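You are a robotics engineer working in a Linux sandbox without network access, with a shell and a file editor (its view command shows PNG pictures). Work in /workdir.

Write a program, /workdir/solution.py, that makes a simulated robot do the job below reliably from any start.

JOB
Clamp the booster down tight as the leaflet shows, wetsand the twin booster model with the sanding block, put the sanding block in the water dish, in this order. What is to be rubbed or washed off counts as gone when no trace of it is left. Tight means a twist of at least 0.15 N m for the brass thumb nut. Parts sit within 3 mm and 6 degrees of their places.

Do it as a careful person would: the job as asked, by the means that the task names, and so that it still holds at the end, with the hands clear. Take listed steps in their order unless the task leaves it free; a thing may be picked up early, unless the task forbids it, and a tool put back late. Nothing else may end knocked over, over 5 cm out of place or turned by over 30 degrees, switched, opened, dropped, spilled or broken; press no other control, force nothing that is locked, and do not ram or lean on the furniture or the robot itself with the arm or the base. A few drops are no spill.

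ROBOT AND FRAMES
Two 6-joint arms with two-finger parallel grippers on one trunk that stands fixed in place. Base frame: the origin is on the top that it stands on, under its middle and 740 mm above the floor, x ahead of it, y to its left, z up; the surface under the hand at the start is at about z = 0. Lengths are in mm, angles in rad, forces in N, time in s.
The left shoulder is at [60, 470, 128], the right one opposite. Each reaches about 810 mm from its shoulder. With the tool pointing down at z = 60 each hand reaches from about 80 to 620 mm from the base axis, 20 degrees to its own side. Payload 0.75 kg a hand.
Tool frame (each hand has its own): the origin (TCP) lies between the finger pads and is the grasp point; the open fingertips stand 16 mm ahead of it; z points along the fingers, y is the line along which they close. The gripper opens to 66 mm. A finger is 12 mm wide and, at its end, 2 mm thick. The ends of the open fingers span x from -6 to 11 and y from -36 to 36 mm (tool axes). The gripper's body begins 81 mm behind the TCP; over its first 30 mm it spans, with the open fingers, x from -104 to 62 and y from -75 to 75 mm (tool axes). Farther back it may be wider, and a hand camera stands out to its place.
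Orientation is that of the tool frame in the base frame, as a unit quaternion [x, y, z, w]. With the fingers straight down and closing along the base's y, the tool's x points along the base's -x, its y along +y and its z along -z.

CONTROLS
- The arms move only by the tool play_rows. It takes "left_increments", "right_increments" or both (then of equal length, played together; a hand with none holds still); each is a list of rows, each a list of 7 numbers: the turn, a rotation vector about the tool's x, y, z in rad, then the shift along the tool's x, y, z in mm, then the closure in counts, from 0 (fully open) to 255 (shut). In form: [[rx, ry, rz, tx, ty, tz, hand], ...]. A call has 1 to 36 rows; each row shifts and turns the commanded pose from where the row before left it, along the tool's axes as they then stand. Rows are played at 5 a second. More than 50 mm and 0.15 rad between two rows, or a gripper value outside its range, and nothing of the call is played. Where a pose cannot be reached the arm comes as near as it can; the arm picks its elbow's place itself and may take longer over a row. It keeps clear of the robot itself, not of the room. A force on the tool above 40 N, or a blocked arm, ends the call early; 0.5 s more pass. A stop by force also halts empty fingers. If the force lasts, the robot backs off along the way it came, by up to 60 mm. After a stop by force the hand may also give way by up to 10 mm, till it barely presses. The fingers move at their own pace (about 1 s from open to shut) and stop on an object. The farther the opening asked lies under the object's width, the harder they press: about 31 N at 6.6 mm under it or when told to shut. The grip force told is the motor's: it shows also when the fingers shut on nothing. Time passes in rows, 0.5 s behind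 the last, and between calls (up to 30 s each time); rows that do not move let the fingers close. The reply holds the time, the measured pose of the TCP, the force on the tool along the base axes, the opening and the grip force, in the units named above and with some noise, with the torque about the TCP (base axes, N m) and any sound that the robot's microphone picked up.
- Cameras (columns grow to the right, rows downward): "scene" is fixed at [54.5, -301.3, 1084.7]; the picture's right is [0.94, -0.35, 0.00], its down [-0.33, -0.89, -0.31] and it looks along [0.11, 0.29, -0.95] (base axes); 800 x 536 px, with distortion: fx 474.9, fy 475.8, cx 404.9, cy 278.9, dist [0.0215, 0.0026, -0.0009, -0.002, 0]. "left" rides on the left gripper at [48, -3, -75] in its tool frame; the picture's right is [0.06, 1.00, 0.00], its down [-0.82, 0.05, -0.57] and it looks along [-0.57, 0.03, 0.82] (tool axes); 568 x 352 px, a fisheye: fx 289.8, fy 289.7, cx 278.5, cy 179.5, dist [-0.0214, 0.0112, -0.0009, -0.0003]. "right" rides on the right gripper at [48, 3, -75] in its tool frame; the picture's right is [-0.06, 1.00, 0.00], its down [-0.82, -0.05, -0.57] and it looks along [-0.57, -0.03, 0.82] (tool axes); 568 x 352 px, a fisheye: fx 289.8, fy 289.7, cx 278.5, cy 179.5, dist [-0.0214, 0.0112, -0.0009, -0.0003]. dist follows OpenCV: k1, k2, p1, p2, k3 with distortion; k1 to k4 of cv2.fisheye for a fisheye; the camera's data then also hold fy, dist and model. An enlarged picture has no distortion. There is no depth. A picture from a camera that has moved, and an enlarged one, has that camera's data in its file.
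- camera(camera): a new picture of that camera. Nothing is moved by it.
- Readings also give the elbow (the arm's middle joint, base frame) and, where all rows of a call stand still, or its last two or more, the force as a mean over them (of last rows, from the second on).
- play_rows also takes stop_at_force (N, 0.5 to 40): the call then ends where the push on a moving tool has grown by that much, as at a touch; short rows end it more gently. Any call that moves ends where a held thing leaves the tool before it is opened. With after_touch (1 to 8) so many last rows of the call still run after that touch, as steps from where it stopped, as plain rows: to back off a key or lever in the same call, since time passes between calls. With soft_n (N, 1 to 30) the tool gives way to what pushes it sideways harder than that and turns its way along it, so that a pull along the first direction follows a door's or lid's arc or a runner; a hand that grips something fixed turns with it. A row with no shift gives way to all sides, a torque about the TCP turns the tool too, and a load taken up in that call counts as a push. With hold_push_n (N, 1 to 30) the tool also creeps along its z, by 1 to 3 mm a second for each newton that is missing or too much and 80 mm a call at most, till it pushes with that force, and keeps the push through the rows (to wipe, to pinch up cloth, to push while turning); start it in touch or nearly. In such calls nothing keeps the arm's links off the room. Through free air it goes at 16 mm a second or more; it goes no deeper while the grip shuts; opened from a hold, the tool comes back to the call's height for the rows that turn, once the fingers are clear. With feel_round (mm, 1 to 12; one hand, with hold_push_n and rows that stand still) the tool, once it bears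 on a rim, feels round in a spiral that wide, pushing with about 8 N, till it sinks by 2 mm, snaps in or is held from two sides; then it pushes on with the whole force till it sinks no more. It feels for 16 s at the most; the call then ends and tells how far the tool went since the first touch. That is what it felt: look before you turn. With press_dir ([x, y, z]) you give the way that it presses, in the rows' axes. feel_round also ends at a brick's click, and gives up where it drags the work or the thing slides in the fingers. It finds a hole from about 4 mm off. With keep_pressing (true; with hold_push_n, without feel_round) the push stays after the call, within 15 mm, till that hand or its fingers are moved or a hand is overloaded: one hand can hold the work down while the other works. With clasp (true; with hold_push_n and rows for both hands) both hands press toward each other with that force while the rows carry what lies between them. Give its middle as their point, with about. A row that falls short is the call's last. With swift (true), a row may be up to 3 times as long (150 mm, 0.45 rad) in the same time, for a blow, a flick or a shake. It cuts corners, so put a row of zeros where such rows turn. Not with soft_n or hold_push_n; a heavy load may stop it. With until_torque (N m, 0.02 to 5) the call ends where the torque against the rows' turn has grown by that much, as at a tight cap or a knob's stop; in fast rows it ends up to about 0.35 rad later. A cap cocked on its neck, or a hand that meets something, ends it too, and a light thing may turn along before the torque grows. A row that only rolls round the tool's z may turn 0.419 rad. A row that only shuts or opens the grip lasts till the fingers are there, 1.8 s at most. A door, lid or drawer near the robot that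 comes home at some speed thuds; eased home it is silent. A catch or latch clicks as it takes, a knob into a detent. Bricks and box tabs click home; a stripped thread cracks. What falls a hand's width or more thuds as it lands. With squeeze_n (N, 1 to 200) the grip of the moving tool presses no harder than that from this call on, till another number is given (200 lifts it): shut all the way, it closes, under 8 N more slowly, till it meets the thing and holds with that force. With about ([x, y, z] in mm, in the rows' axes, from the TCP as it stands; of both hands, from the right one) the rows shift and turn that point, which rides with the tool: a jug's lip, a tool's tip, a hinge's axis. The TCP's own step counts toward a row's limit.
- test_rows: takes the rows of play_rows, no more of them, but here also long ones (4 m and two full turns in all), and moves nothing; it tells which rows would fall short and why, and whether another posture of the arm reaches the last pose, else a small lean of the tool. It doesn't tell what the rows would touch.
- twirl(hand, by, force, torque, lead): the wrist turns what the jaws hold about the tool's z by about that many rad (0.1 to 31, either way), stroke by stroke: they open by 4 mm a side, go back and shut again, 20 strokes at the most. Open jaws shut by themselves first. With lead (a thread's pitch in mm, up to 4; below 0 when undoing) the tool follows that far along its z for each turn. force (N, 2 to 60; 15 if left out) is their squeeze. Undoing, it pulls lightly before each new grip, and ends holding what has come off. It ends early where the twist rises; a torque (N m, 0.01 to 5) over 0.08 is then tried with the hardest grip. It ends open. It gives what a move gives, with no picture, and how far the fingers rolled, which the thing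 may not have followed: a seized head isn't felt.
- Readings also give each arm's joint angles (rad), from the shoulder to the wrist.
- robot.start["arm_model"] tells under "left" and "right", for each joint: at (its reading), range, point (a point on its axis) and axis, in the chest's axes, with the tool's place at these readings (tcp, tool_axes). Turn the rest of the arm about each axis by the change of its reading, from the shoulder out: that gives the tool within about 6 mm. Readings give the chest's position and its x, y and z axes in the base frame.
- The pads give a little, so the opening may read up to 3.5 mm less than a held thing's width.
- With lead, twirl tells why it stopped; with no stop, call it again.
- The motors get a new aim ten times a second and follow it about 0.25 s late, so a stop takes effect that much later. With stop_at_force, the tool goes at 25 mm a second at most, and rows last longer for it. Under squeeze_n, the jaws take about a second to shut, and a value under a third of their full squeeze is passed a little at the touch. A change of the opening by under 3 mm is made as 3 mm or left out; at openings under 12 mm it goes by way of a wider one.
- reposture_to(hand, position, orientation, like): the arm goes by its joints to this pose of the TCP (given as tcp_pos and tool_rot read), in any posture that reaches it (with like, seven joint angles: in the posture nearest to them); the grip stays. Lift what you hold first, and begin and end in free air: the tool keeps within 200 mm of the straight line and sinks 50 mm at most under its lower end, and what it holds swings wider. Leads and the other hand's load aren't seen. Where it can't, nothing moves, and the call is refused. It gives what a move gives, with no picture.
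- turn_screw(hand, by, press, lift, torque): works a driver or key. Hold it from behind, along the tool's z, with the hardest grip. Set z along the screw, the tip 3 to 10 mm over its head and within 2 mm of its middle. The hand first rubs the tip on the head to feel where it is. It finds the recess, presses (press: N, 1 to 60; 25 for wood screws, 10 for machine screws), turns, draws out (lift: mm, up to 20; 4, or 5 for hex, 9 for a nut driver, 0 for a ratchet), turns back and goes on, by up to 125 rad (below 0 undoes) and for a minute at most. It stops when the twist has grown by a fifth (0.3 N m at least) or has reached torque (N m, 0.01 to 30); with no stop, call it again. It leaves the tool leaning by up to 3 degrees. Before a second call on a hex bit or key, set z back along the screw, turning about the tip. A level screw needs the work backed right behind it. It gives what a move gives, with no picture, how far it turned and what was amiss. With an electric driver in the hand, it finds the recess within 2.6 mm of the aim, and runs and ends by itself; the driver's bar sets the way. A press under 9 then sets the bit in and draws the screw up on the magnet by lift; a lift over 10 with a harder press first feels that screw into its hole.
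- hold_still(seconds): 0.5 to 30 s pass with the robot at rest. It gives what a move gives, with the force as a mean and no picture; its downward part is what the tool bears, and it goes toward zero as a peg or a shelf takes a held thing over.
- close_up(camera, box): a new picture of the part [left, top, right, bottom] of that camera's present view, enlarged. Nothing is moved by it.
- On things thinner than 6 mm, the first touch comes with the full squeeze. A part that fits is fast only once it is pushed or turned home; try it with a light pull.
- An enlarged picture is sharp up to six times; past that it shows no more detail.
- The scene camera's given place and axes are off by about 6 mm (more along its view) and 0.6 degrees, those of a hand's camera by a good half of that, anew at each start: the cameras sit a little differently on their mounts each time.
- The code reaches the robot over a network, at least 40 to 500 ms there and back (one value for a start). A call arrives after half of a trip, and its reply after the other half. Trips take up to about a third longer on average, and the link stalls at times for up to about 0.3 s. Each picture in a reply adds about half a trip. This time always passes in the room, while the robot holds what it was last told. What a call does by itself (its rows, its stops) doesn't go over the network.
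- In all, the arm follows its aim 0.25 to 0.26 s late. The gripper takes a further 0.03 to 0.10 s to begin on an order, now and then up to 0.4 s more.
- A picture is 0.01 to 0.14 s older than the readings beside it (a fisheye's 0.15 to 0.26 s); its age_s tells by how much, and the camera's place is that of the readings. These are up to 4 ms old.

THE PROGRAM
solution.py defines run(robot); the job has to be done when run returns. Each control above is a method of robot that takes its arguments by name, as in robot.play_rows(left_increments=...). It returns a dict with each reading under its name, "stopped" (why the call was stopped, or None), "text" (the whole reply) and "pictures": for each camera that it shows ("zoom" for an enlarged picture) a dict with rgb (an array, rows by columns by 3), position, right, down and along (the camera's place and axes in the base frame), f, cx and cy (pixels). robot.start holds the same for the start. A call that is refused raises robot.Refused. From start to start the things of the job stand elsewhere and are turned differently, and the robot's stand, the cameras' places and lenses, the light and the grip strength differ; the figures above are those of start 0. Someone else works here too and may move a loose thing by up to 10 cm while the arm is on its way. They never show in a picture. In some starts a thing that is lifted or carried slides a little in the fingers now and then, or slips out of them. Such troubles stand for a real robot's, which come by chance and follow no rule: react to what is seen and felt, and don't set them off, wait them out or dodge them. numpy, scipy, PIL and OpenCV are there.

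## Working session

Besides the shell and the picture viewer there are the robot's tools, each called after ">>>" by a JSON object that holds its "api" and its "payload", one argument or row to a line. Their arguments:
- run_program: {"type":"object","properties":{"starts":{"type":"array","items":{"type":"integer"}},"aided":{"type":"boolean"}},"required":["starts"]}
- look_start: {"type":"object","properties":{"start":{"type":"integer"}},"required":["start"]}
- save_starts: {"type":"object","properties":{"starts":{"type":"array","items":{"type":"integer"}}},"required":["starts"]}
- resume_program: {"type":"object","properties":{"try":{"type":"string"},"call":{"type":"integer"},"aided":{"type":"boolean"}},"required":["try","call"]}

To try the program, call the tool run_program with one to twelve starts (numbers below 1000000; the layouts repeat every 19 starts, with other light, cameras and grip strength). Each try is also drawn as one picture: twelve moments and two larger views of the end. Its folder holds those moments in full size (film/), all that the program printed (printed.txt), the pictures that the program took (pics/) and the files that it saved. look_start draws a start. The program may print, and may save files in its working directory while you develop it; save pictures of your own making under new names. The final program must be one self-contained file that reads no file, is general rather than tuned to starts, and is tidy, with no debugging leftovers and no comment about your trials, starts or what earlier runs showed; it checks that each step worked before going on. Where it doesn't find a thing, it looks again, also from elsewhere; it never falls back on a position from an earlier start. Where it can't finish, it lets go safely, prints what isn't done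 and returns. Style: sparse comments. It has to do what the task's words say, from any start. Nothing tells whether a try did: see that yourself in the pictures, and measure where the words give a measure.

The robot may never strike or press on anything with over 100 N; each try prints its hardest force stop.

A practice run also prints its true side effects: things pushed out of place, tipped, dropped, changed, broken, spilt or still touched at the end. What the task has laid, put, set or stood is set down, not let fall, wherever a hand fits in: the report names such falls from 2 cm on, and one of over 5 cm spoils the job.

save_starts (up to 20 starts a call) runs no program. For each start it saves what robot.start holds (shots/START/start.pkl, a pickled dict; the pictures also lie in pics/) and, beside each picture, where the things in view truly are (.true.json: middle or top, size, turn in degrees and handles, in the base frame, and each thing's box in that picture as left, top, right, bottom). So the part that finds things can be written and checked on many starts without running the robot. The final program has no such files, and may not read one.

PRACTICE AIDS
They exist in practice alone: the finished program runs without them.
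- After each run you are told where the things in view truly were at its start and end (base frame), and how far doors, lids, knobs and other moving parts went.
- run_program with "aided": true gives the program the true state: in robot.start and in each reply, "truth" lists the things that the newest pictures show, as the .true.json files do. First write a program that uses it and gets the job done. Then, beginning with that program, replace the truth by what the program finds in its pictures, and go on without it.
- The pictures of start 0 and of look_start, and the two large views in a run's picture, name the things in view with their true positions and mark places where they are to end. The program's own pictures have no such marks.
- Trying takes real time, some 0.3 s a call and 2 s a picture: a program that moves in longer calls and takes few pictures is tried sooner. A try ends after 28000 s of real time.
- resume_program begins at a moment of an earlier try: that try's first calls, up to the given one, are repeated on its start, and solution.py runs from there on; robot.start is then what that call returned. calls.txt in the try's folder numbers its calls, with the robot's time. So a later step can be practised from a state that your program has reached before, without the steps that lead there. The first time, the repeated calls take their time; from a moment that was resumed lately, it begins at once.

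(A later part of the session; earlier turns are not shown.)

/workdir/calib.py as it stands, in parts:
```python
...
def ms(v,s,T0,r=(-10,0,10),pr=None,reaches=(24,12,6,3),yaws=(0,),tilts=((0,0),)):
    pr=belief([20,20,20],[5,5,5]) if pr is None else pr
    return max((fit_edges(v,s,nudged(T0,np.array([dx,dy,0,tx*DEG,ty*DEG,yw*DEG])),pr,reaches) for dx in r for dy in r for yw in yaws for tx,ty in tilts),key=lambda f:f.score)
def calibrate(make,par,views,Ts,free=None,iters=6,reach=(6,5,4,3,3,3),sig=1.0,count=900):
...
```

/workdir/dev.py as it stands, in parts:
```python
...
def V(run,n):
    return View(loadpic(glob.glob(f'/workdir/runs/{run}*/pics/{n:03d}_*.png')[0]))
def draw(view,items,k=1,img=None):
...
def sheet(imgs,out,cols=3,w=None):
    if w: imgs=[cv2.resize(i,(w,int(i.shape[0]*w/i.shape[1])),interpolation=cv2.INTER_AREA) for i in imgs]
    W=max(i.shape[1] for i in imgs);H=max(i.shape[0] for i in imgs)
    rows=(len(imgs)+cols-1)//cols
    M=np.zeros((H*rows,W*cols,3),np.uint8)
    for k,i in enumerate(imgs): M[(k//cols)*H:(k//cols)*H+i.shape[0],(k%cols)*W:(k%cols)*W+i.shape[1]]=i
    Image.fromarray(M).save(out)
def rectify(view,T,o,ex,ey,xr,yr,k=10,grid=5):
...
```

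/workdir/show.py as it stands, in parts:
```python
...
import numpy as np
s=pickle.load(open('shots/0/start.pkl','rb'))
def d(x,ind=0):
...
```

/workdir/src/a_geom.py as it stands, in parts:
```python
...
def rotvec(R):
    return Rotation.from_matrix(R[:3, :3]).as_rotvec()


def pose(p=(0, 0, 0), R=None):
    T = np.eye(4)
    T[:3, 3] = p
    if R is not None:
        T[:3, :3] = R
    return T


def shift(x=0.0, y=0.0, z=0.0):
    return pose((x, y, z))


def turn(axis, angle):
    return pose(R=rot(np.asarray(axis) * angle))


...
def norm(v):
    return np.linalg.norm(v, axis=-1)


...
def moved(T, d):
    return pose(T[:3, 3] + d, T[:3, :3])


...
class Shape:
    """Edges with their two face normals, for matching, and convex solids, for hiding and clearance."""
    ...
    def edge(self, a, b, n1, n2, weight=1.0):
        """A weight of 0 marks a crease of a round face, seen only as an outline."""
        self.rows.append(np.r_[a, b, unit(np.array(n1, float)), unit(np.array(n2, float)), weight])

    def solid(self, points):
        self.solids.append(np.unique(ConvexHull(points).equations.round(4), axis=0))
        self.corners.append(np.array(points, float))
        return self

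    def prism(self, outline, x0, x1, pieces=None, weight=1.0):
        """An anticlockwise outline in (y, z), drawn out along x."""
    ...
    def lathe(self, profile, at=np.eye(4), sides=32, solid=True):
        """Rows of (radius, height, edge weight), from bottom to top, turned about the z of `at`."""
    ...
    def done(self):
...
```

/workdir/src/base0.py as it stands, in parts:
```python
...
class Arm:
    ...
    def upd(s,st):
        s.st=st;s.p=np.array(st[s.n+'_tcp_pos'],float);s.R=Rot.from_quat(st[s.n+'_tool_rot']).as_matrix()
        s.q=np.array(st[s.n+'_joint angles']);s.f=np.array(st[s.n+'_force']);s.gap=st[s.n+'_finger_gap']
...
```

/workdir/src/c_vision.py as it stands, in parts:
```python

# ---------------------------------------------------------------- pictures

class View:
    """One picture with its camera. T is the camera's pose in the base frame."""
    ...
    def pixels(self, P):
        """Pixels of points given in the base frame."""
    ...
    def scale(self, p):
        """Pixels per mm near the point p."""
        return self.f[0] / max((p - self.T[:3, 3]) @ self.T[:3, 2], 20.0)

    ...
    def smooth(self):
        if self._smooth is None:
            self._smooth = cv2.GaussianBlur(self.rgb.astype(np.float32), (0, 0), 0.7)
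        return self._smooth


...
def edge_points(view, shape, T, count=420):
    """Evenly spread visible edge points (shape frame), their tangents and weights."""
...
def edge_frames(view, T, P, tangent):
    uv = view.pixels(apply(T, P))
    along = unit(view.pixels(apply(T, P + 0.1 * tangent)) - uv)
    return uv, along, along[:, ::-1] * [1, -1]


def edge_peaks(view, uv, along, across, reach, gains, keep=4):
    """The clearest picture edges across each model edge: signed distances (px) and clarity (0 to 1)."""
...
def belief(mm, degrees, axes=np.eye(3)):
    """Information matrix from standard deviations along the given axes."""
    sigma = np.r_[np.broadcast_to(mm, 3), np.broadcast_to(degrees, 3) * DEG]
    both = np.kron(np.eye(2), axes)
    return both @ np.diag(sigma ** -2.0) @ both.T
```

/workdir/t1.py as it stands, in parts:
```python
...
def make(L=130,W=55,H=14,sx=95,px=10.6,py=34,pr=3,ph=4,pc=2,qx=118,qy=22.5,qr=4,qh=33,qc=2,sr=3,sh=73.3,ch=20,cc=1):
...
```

View /workdir/v/a.png

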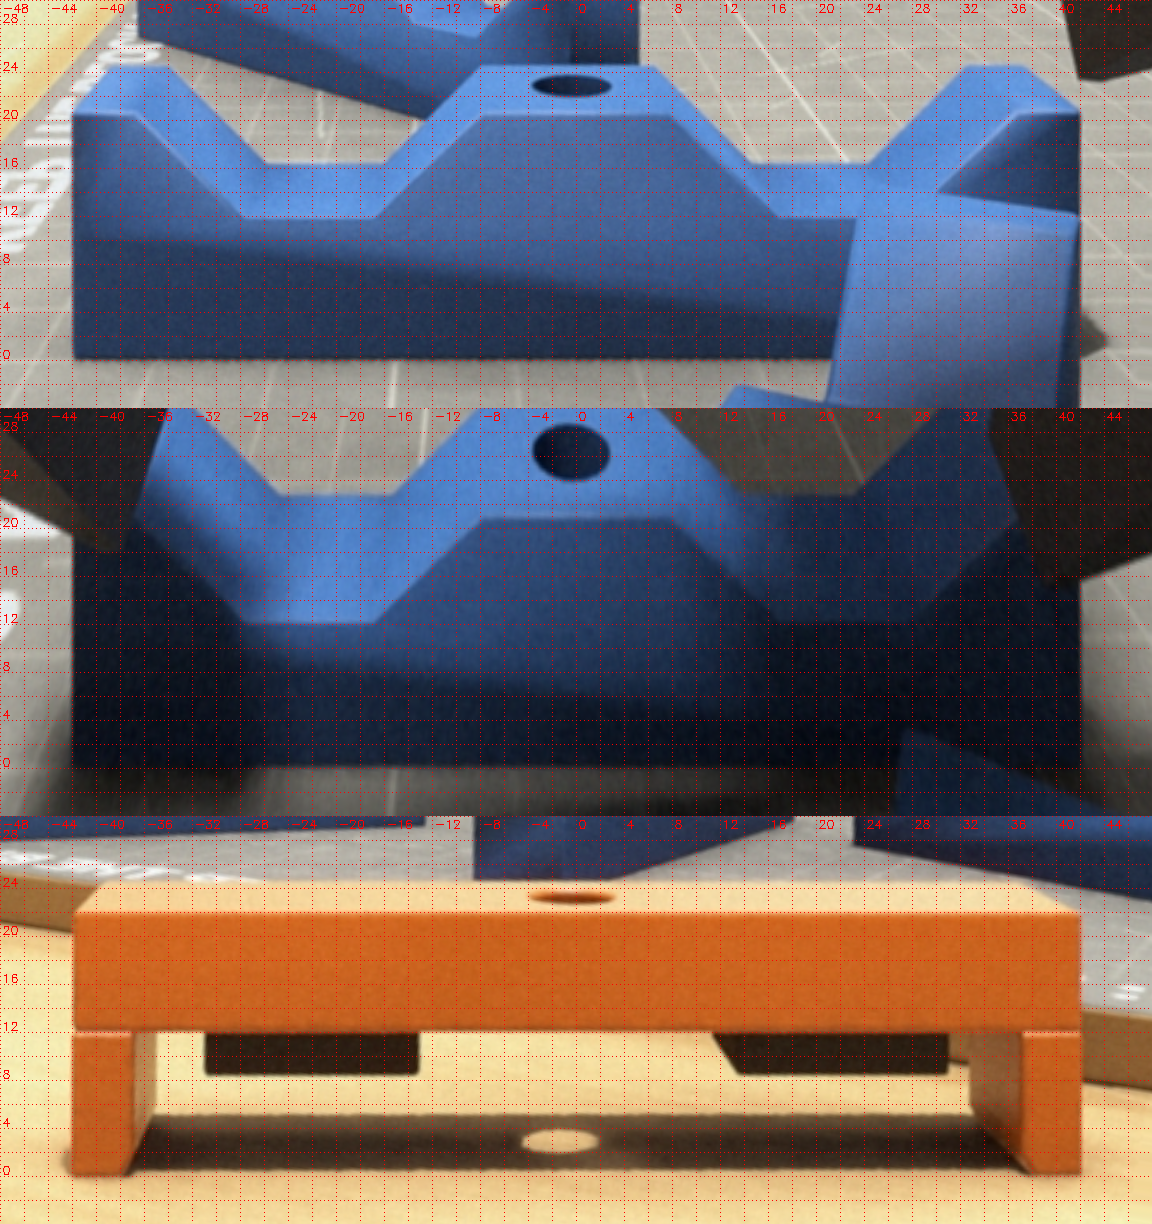

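```bash
cd /workdir; cat > t2.py <<'E'
from calib import *
import inspect
def defaults(f): return {k:v.default for k,v in inspect.signature(f).parameters.items()}
ims=[]
def do(make,T0,vs,fixed,r=(-12,-6,0,6,12),yaws=(-3,3),show=True,**kw):
    s=make();Ts=[]
    for v in vs:
        T=T0 if v.T[2,3]<800 else moved(T0,[4,-14,0])
        k=v.scale(T0[:3,3]);R=int(max(12,min(60,5*k)))
        f=ms(v,s,T,r=r,yaws=yaws,reaches=(R,R//2,R//4,3,3),pr=belief([10,10,6],[3,3,3]));Ts.append(f.T)
    par=defaults(make)
    par,Ts=calibrate(make,par,vs,Ts,[k for k in par if k not in fixed],**kw)
    s=make(**par)
    if show: ims.extend(draw(v,[(s,T)]) for v,T in zip(vs,Ts))
    return par,Ts
def sad(t=7,L=42,h=20.6,a=36.7,b=28,c=17,d=8.3,g=12,r=3.6):
    hc=h
    o=[(-L,0),(L,0),(L,h),(a,h),(b,g),(c,g),(d,hc),(-d,hc),(-c,g),(-b,g),(-a,h),(-L,h)]
    s=Shape().prism(o,-t,t,[[(-L,0),(L,0),(L,g),(-L,g)],[(L,g),(L,h),(a,h),(b,g)],[(-L,g),(-L,h),(-a,h),(-b,g)],[(c,g),(d,hc),(-d,hc),(-c,g)]]).rim(r,hc,1).done()
    s.gains=np.array([.6,1,1]);return s
def bar(t=7,L=42,h=22,f=5,u=12,r=3.6,p0=13.5,p1=31.5,pt=6,pz=9):
    s=Shape().box(-t,t,-L,L,u,h).box(-t,t,-L,-L+f,0,u).box(-t,t,L-f,L,0,u).box(-pt,pt,p0,p1,pz,u).box(-pt,pt,-p1,-p0,pz,u).rim(r,h,1).done()
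    s.gains=np.array([.6,1,1]);return s
def nut(R=13,h=15,u=5,hub=7,c=.6,r=3.4):
    s=Shape().lathe([(hub,0,1),(hub,u,0)]).lathe([(R-c,u,0),(R,u+c,0),(R,h-c,0),(R-c,h,1)]).rim(r,h,1).done()
    s.gains=np.array([.6,1,1]);return s
def block(L=22,W=14,h=24,u=4):
    s=Shape().box(-L,L,-W,W,u,h).box(-L,L,-W,W,0,u).done()
    s.gains=np.array([.6,1,1]);return s
def dish(r0=44,R=52.5,Ri=49,h=32):
    s=Shape().lathe([(r0,0,1),(R,h,1)],sides=48).rim(Ri,h,1,1).done()
    s.gains=np.array([1,1,1]);return s
if __name__=='__main__':
    do(sad,pose((265,174,8),rot(EZ*-89*DEG)),[V('007',7),V('007',14),V('005',46),V('005',40),V('003',6)],'L',show=False)
    do(bar,pose((155,215,0),rot(EZ*-32*DEG)),[V('007',21),V('007',28),V('005',53),V('003',8)],'L',show=False)
    do(nut,pose((425,-386,8)),[V('007',80),V('003',11)],'R',yaws=(0,),r=(-12,-8,-4,0,4,8,12))
    do(block,pose((120,-261,0),rot(EZ*139*DEG)),[V('007',87),V('003',12),V('007',66),V('008',46)],'L')
    do(dish,pose((260,-376,8)),[V('007',94),V('003',13)],'R',yaws=(0,))
    sheet(ims,'v/a.png',4,450)
E
python3 t2.py
```

```text
t=6.95(0.00), h=20.90(0.01), a=36.97(0.03), b=27.67(0.04), c=16.97(0.03), d=7.76(0.03), g=11.81(0.02), r=3.46(0.01)
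   p=[271.87 174.71  14.56] ypr=[-90.83  -1.22   3.44] 0.76
   p=[260.68 170.46   8.2 ] ypr=[-92.62  -0.81  -3.16] 0.89
   p=[267.43 172.26  12.67] ypr=[-92.29  -1.09   1.33] 0.69
   p=[265.92 172.36  10.32] ypr=[-92.79  -0.96  -0.45] 0.82
   p=[269.68 160.38  11.78] ypr=[-89.26  -0.57   0.16] 0.83
t=7.02(0.01), h=21.91(0.03), f=4.76(0.03), u=12.01(0.03), r=3.91(0.01), p0=13.27(0.04), p1=31.13(0.04), pt=6.32(0.05), pz=8.27(0.04)
   p=[161.73 225.01   2.  ] ypr=[-32.92  -1.22   5.06] 0.77
   p=[154.89 210.93   0.05] ypr=[-35.72   0.98  -2.01] 0.74
   p=[156.81 218.35   1.18] ypr=[-35.49  -0.22   1.74] 0.66
   p=[161.81 209.4  -18.87] ypr=[-32.57   3.1    7.91] 0.8
h=15.05(0.02), u=5.05(0.02), hub=6.40(0.02), c=0.27(0.01), r=3.87(0.01)
   p=[ 420.15 -379.99   11.26] ypr=[ 5.68 -0.8   0.58] 0.5
   p=[ 419.18 -390.11   45.99] ypr=[ 1.91 -0.77 -0.92] 0.5
W=13.92(0.01), h=23.41(0.02), u=4.35(0.01)
   p=[ 118.39 -253.65    6.29] ypr=[139.11  -2.16  -0.96] 0.71
   p=[ 122.54 -276.89   -1.94] ypr=[139.09   1.04   0.8 ] 0.78
   p=[ 126.59 -260.69   -8.54] ypr=[134.64  -1.37  -0.01] 0.75
   p=[ 128.28 -272.88   -0.96] ypr=[137.47   2.87  -0.83] 0.71
r0=44.31(0.06), Ri=48.67(0.02), h=30.39(0.10)
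   p=[ 268.84 -370.74    6.84] ypr=[-1.69  3.23  5.75] 0.36
   p=[ 261.81 -390.17   23.5 ] ypr=[-0.43  2.8  -3.42] 0.45
```

View /workdir/v/a.png

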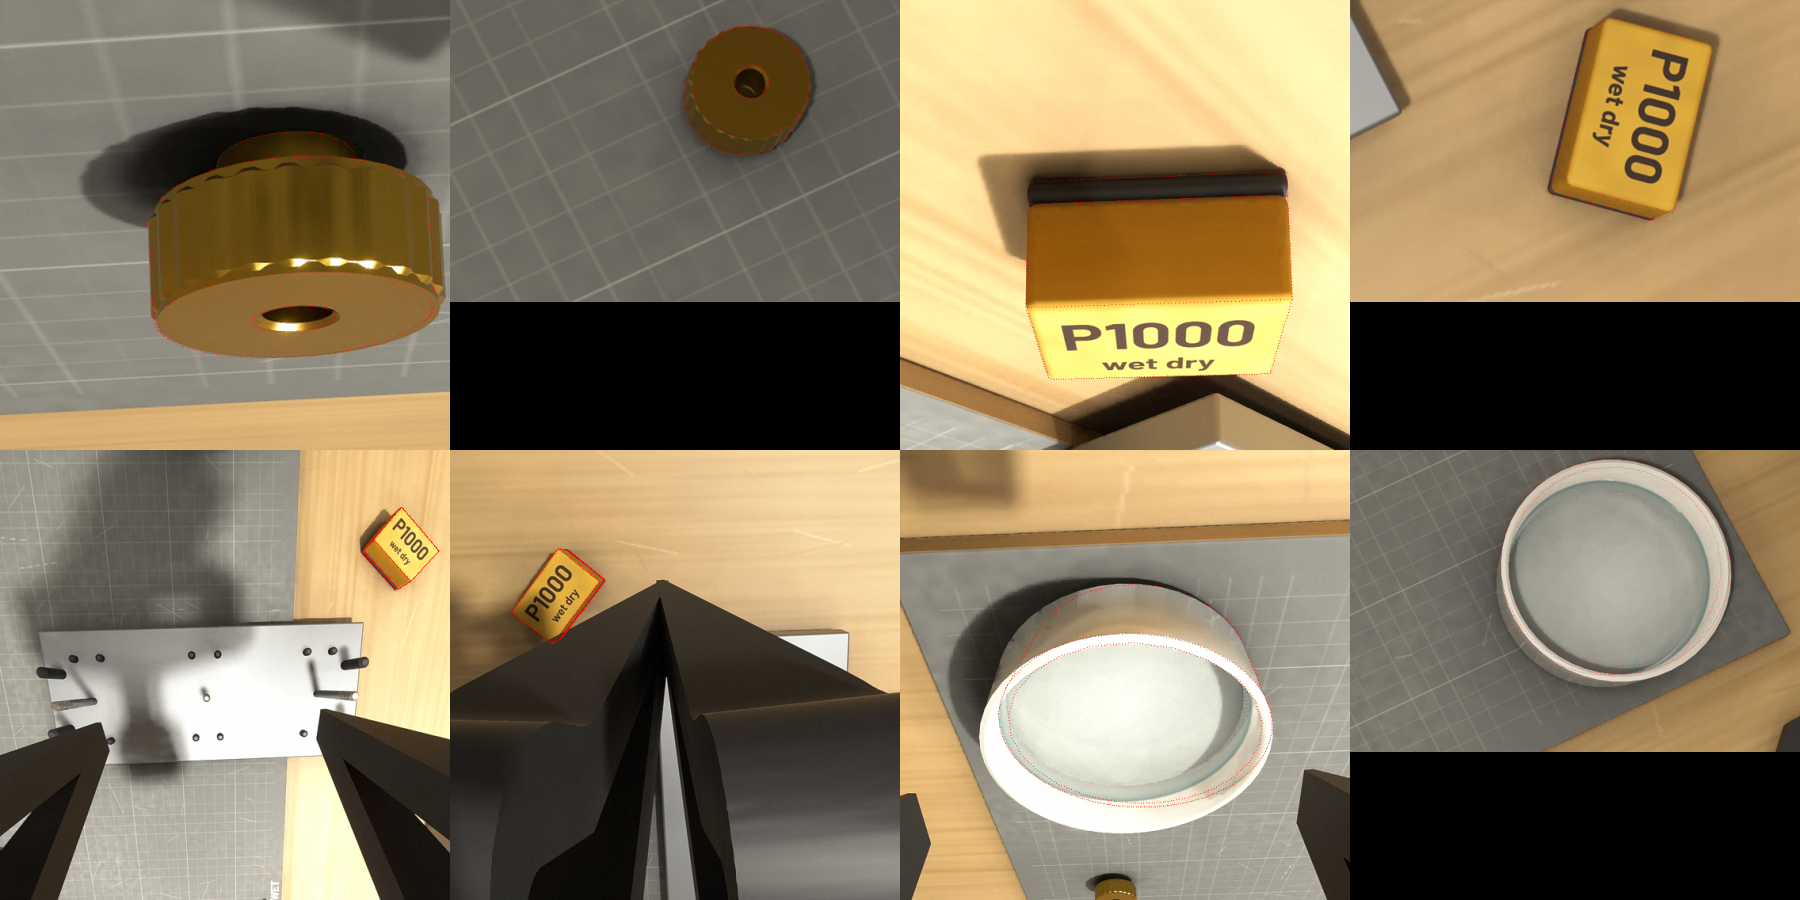

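```bash
cd /workdir; cat > t3.py <<'E'
from t2 import *
AX=lambda y: shift(0,y,15)@turn(EY,np.pi/2)
def boo(R=15,y=22.5,x0=-111,x1=111,c=98,r1=12.5,r0=13,b=-107):
    s=Shape()
    for k in (-1,1): s.lathe([(r0,x0,1),(R,b,0),(R,c,0),(r1,x1,1)],AX(k*y))
    s.done();s.gains=np.array([1,.5,.5]);return s
vs=[V('003',4),V('007',49),V('007',42),V('005',4),V('006_start1',6),V('007',35)]
par,Ts=do(boo,pose((425,200,8),rot(EZ*-90*DEG)),vs,['y'])
ims2=[rectify(vs[4],Ts[4],(0,0,30),EX,EY,(-120,120),(-45,45),6),rectify(vs[1],Ts[1],(0,0,20),EX,EY,(-120,120),(-45,45),6),rectify(vs[2],Ts[2],(0,0,0),EX,EZ,(-120,120),(0,45),6)]
sheet(ims,'v/b.png',3,480)
sheet(ims2+[np.array(Image.open('v/b.png'))[:540]],'v/a.png',1)
E
python3 t3.py
```

```text
R=15.18(0.01), x0=-110.78(0.51), x1=111.77(0.51), c=97.36(0.54), r1=13.33(0.04), r0=12.95(0.11), b=-107.35(0.51)
   p=[431.6  187.87   7.11] ypr=[-89.7    1.15  -0.9 ] 0.82
   p=[426.88 192.42  10.08] ypr=[-94.27  -3.02  -2.41] 0.67
   p=[422.93 206.77   8.75] ypr=[-92.83   2.86  -0.65] 0.88
   p=[425.73 194.94  10.46] ypr=[-94.34  -1.34  -1.28] 0.73
   p=[430.   186.56  11.83] ypr=[-90.08  -0.04  -1.43] 0.83
   p=[427.7  187.53  18.77] ypr=[-93.37  -1.8    8.79] 0.65
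```

View /workdir/v/a.png

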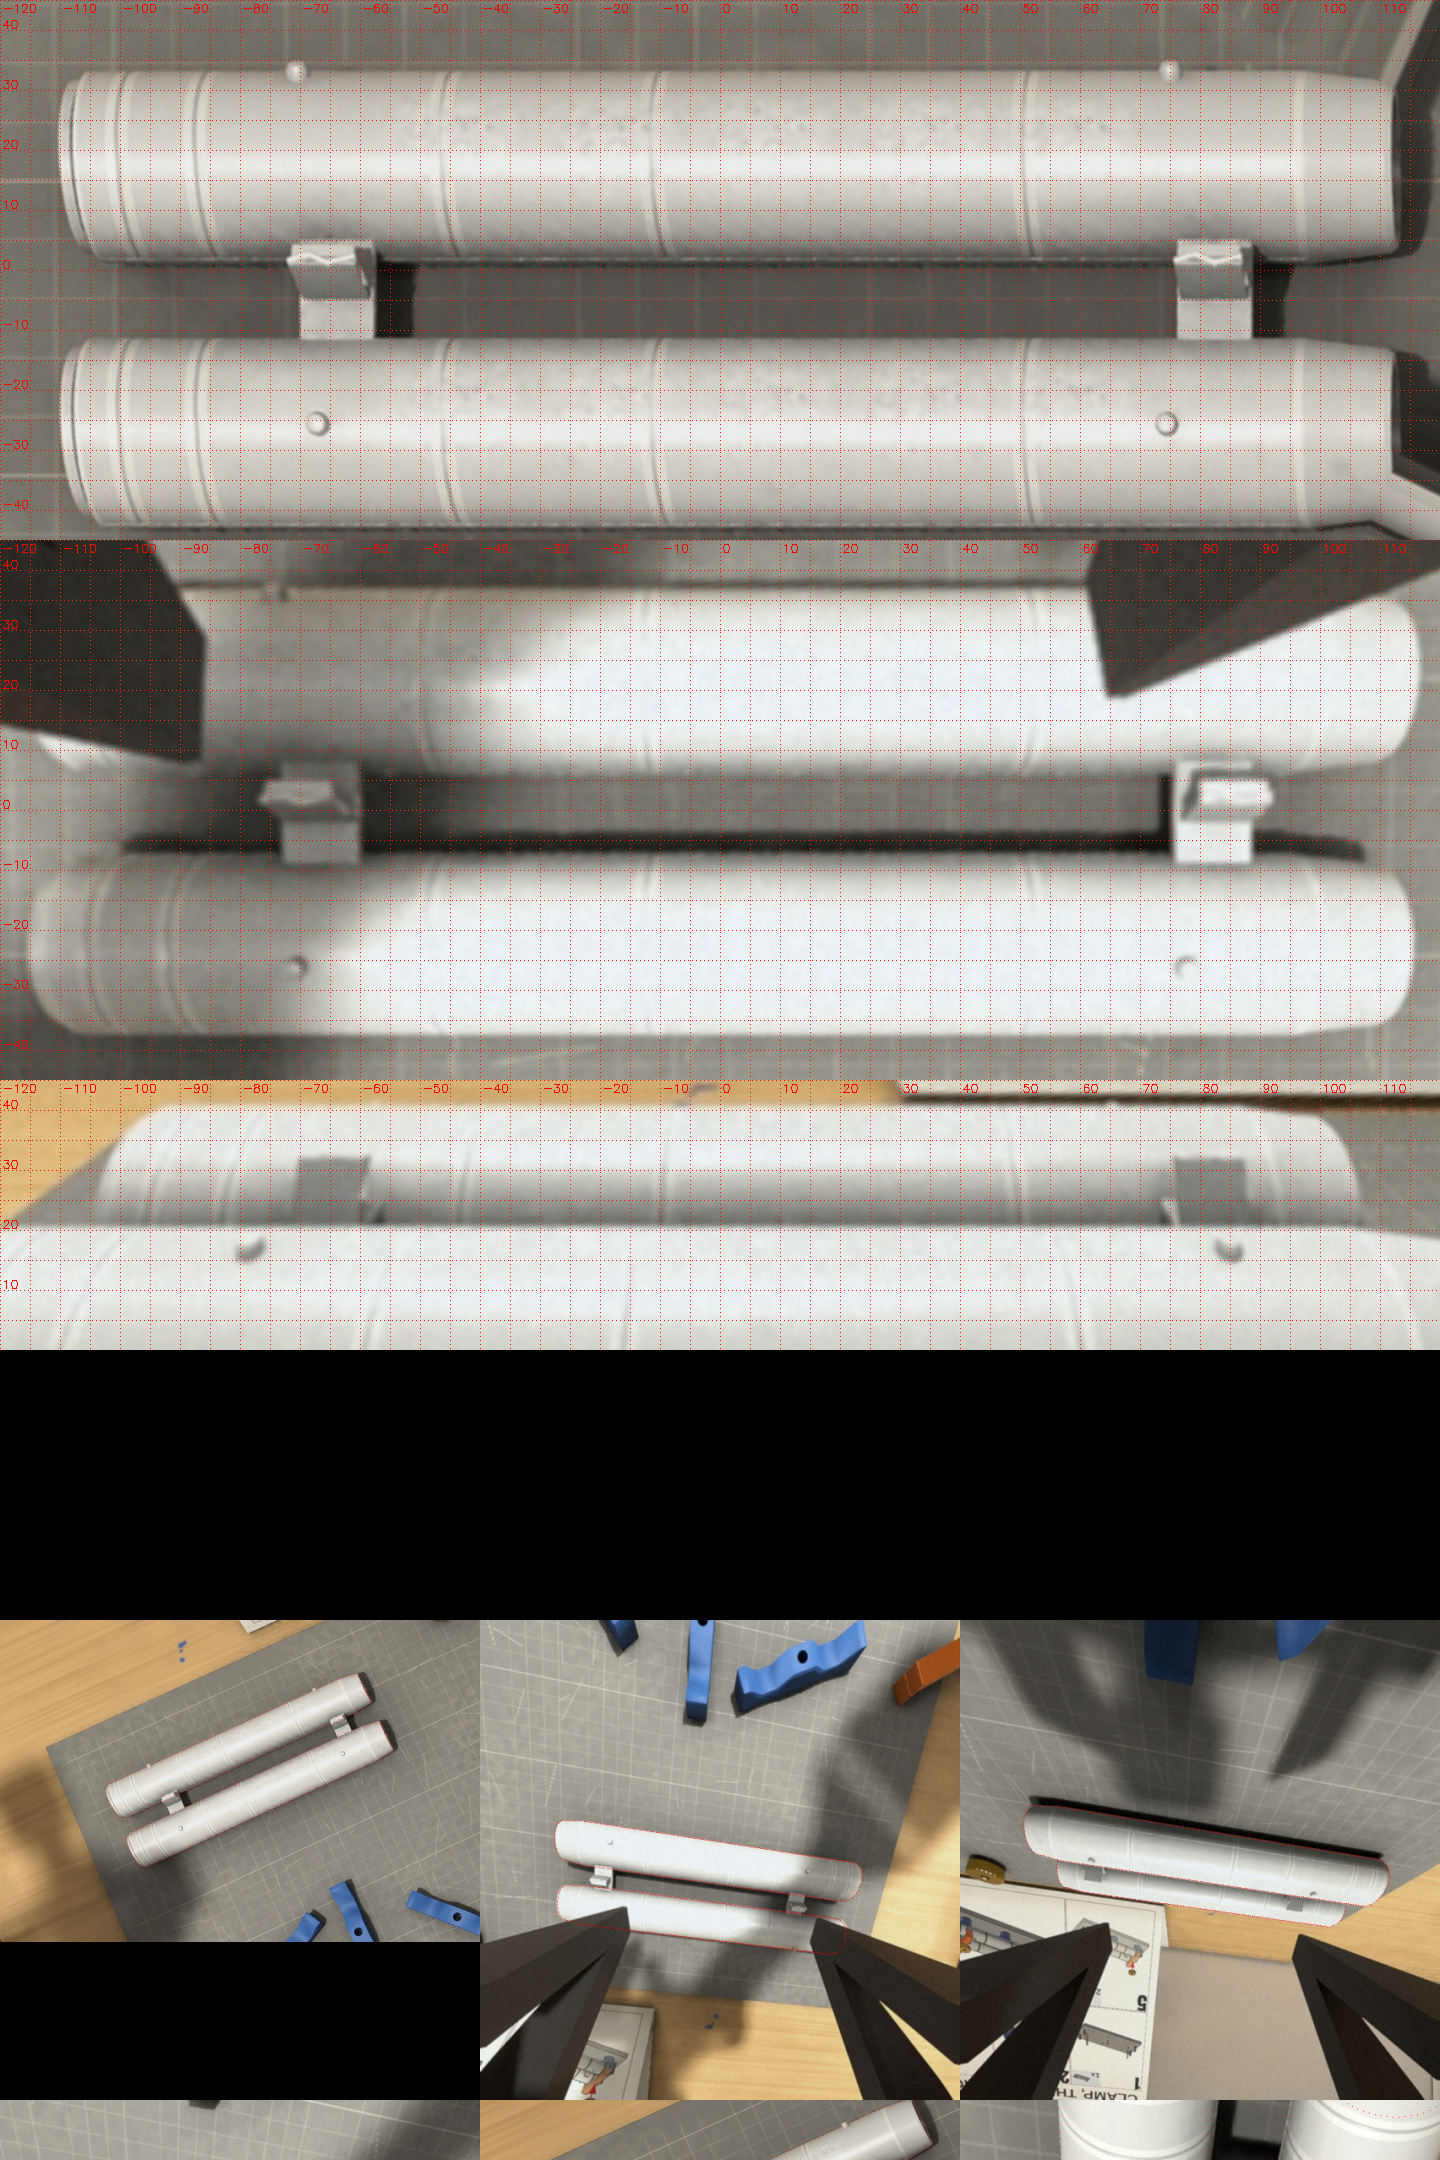

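```bash
cd /workdir; ls . src; cat > t4.py <<'E'
from dev import *
# nominal camera in tool frame, from the start reading
s=pickle.load(open('shots/0/start.pkl','rb'))
for n in ('left','right'):
  out=[]
  for k in range(19):
    s=pickle.load(open(f'shots/{k}/start.pkl','rb'))
    H=pose(s[n+'_tcp_pos'],Rotation.from_quat(s[n+'_tool_rot']).as_matrix())
    M=inv(H)@View(s['pictures'][n]).T
    out.append(np.r_[M[:3,3],np.degrees(rotvec(M)),s['pictures'][n]['f'],s['pictures'][n]['cx'],s['pictures'][n]['cy']])
  print(n,np.mean(out,0),np.std(out,0))
ims=[]
for n in (7,24,33):
    v=V('008',n);im=v.rgb[150:290].copy()
    for x0 in {7:(30,440),24:(150,330),33:(190,290)}[n]:
        c=cv2.resize(im[:,x0:x0+100],None,fx=3,fy=3,interpolation=cv2.INTER_CUBIC)
        c=(255*(c/255.)**.6).astype(np.uint8)
        for x in range(0,100,10): c[::5,x*3+1]=(255,0,0);cv2.putText(c,str(x0+x),(x*3,10),0,.3,(255,0,0))
        for y in range(0,140,10): c[y*3+1,::5]=(255,0,0);cv2.putText(c,str(150+y),(0,y*3),0,.3,(255,0,0))
        ims.append(c)
    print(v.f,v.c)
sheet(ims,'v/a.png',6)
E
python3 t4.py
```

```text
.:
calib.py
dev.py
mont.py
pics
runs
shots
show.py
solution.py
src
start0
t1.py
t2.py
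t3.py
v

src:
a_geom.py
base0.py
c_vision.py
left [ 47.95  -2.93 -74.72 -28.07 -26.4   83.62 289.8  278.5  179.5 ] [0.37 0.47 0.11 0.05 0.07 0.06 0.   0.   0.  ]
right [ 48.01   2.91 -74.61 -26.84 -28.52  90.24 289.8  278.5  179.5 ] [0.3  0.31 0.2  0.07 0.07 0.06 0.   0.   0.  ]
[600.4 600.4] [285.2 282.4]
[600.4 600.4] [285.2 282.4]
[600.4 600.4] [285.2 282.4]
```

View /workdir/v/a.png

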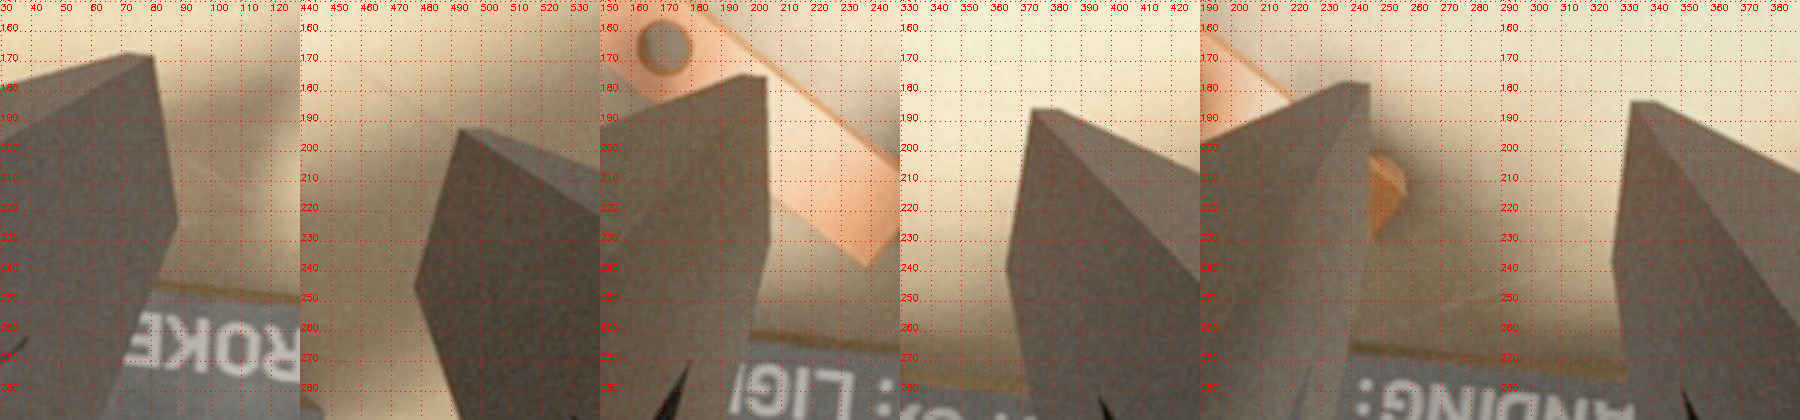

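```bash
cd /workdir; cat > t4.py <<'E'
from t2 import *
MOUNT={'left':pose((48,-2.93,-74.7),rot(np.array([-28.07,-26.4,83.62])*DEG)),'right':pose((48,2.93,-74.7),rot(np.array([-26.84,-28.52,90.24])*DEG))}
v=V('008',7)
for name,(a,b) in dict(A=((80.3,168.3),(493,192.5)),B=((88.5,223.5),(477.5,245.5))).items():
    ra,rb=(np.r_[(np.array(p)-v.c)/v.f,1]@MOUNT['left'][:3,:3].T for p in (a,b))
    k=np.linalg.lstsq(np.c_[-ra,rb],66*EY,rcond=None)[0]
    print(name,MOUNT['left'][:3,3]+k[0]*ra,MOUNT['left'][:3,3]+k[1]*rb)
def fingers(gap,xn=5.5,xf=-5.5,zf=16,th=1.5,xn1=12,xf1=-12,yo=12,yi=0,yof=12):
    s=Shape()
    for k in (-1,1):
        g=gap/2
        tip=np.array([[xn,k*g,16],[xf,k*g,zf],[xf,k*(g+th),zf],[xn,k*(g+th),16]])
        base=np.array([[xn1,k*g,-14],[xf1,k*(g+yi),-14],[xf1,k*(g+yof),-14],[xn1,k*(g+yo),-14]])
        c=np.vstack([tip,base]).mean(0)
        ns=[]
        for i in range(4):
            n=np.cross(tip[(i+1)%4]-tip[i],base[i]-tip[i]);ns.append(n*np.sign(n@(tip[i]-c)))
        for i in range(4):
            s.edge(tip[i],tip[(i+1)%4],ns[i],EZ,0);s.edge(tip[i],base[i],ns[i-1],ns[i],0)
        s.solid(np.vstack([tip,base]))
    s.done();s.gains=np.array([1,.5,.5]);return s
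from scipy.optimize import least_squares
views=[]
for n,g in ((7,66),(15,45),(24,27),(33,14)):
    v=V('008',n);v.T=MOUNT['left'];views.append((v,g))
def outline(v,g):
    m=(v.smooth.max(2)<95).astype(np.uint8)
    return m
par=dict(xn=5.5,xf=-5.5,th=1.5,xn1=12,xf1=-12,yo=12,yi=0,yof=12)
def build(x,g): return fingers(g,**dict(zip(par,x[3:])))
x=np.r_[0,0,0,list(par.values())]
for n,(v,g) in enumerate(views[:1]):
    f=ms(v,build(x,g),np.eye(4),r=(-2,0,2),pr=belief(3,.1));print(fmt(f.T),f.score);x[:3]=f.T[:3,3]
for reach in (30,24,16,12,8,6,4,3,3):
    data=[]
    for v,g in views:
        s=build(x,g);T=pose(x[:3]);P,t,w=edge_points(v,s,T,400)
        d=s.b-s.a;fr=np.clip(((P[:,None]-s.a[None])*d[None]).sum(2)/(d*d).sum(1),0,1)
        i=norm(s.a[None]+fr[...,None]*d[None]-P[:,None]).argmin(1);fr=fr[np.arange(len(P)),i][:,None]
        uv,al,ac=edge_frames(v,T,P,t);pl,cl=edge_peaks(v,uv,al,ac,reach,s.gains,1)
        data.append((v,g,i,fr,uv+ac*pl,ac,cl[:,0]))
    def res(y):
        out=[]
        for v,g,i,fr,q,ac,cl in data:
            s=build(y,g);out.append(((v.pixels(y[:3]+s.a[i]+(s.b-s.a)[i]*fr)-q)*ac).sum(1)*cl)
        return np.r_[np.concatenate(out),(y[3]+y[4])*30,(y[3:]-x[3:])*.3]
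    r=least_squares(res,x,loss='cauchy',f_scale=reach/5);x=r.x
print(x[:3],dict(zip(par,x[3:].round(2))),np.median(np.abs(r.fun)))
ims=[draw(v,[(build(x,g),pose(x[:3]))],1) for v,g in views[::3]]
v=V('007',94)
def dish(r0=49,R=53,Ri=50,h=32.5):
    s=Shape().lathe([(r0,0,1),(R,h,1)],sides=48).rim(Ri,h,1,1).done()
    s.gains=np.array([1,1,1]);return s
import t2
do(dish,pose((260,-376,8)),[V('007',94),V('003',13)],'R',yaws=(0,),reach=(12,10,8,5,4,3))
sheet(ims+t2.ims[-2:],'v/a.png',4,450)
E
python3 t4.py
```

```text
A [  6.48 -32.76  13.11] [ 6.27 33.24 13.01]
B [ -3.56 -32.78  13.24] [-3.82 33.22 13.09]
p=[ 2.04  0.23 -5.67] ypr=[ 0.15 -0.1  -0.06] 0.40155617992352816
[ 1.15  0.34 -2.55] {'xn': np.float64(5.04), 'xf': np.float64(-5.04), 'th': np.float64(1.7), 'xn1': np.float64(11.31), 'xf1': np.float64(-14.81), 'yo': np.float64(14.82), 'yi': np.float64(2.73), 'yof': np.float64(12.0)} 0.22691558694222966
r0=49.04(0.03), Ri=52.99(0.01), h=27.75(0.06)
   p=[ 263.87 -376.66   23.02] ypr=[-1.   -1.88  1.15] 0.9
   p=[ 258.75 -380.22   43.27] ypr=[0.91 1.16 5.1 ] 0.53
```

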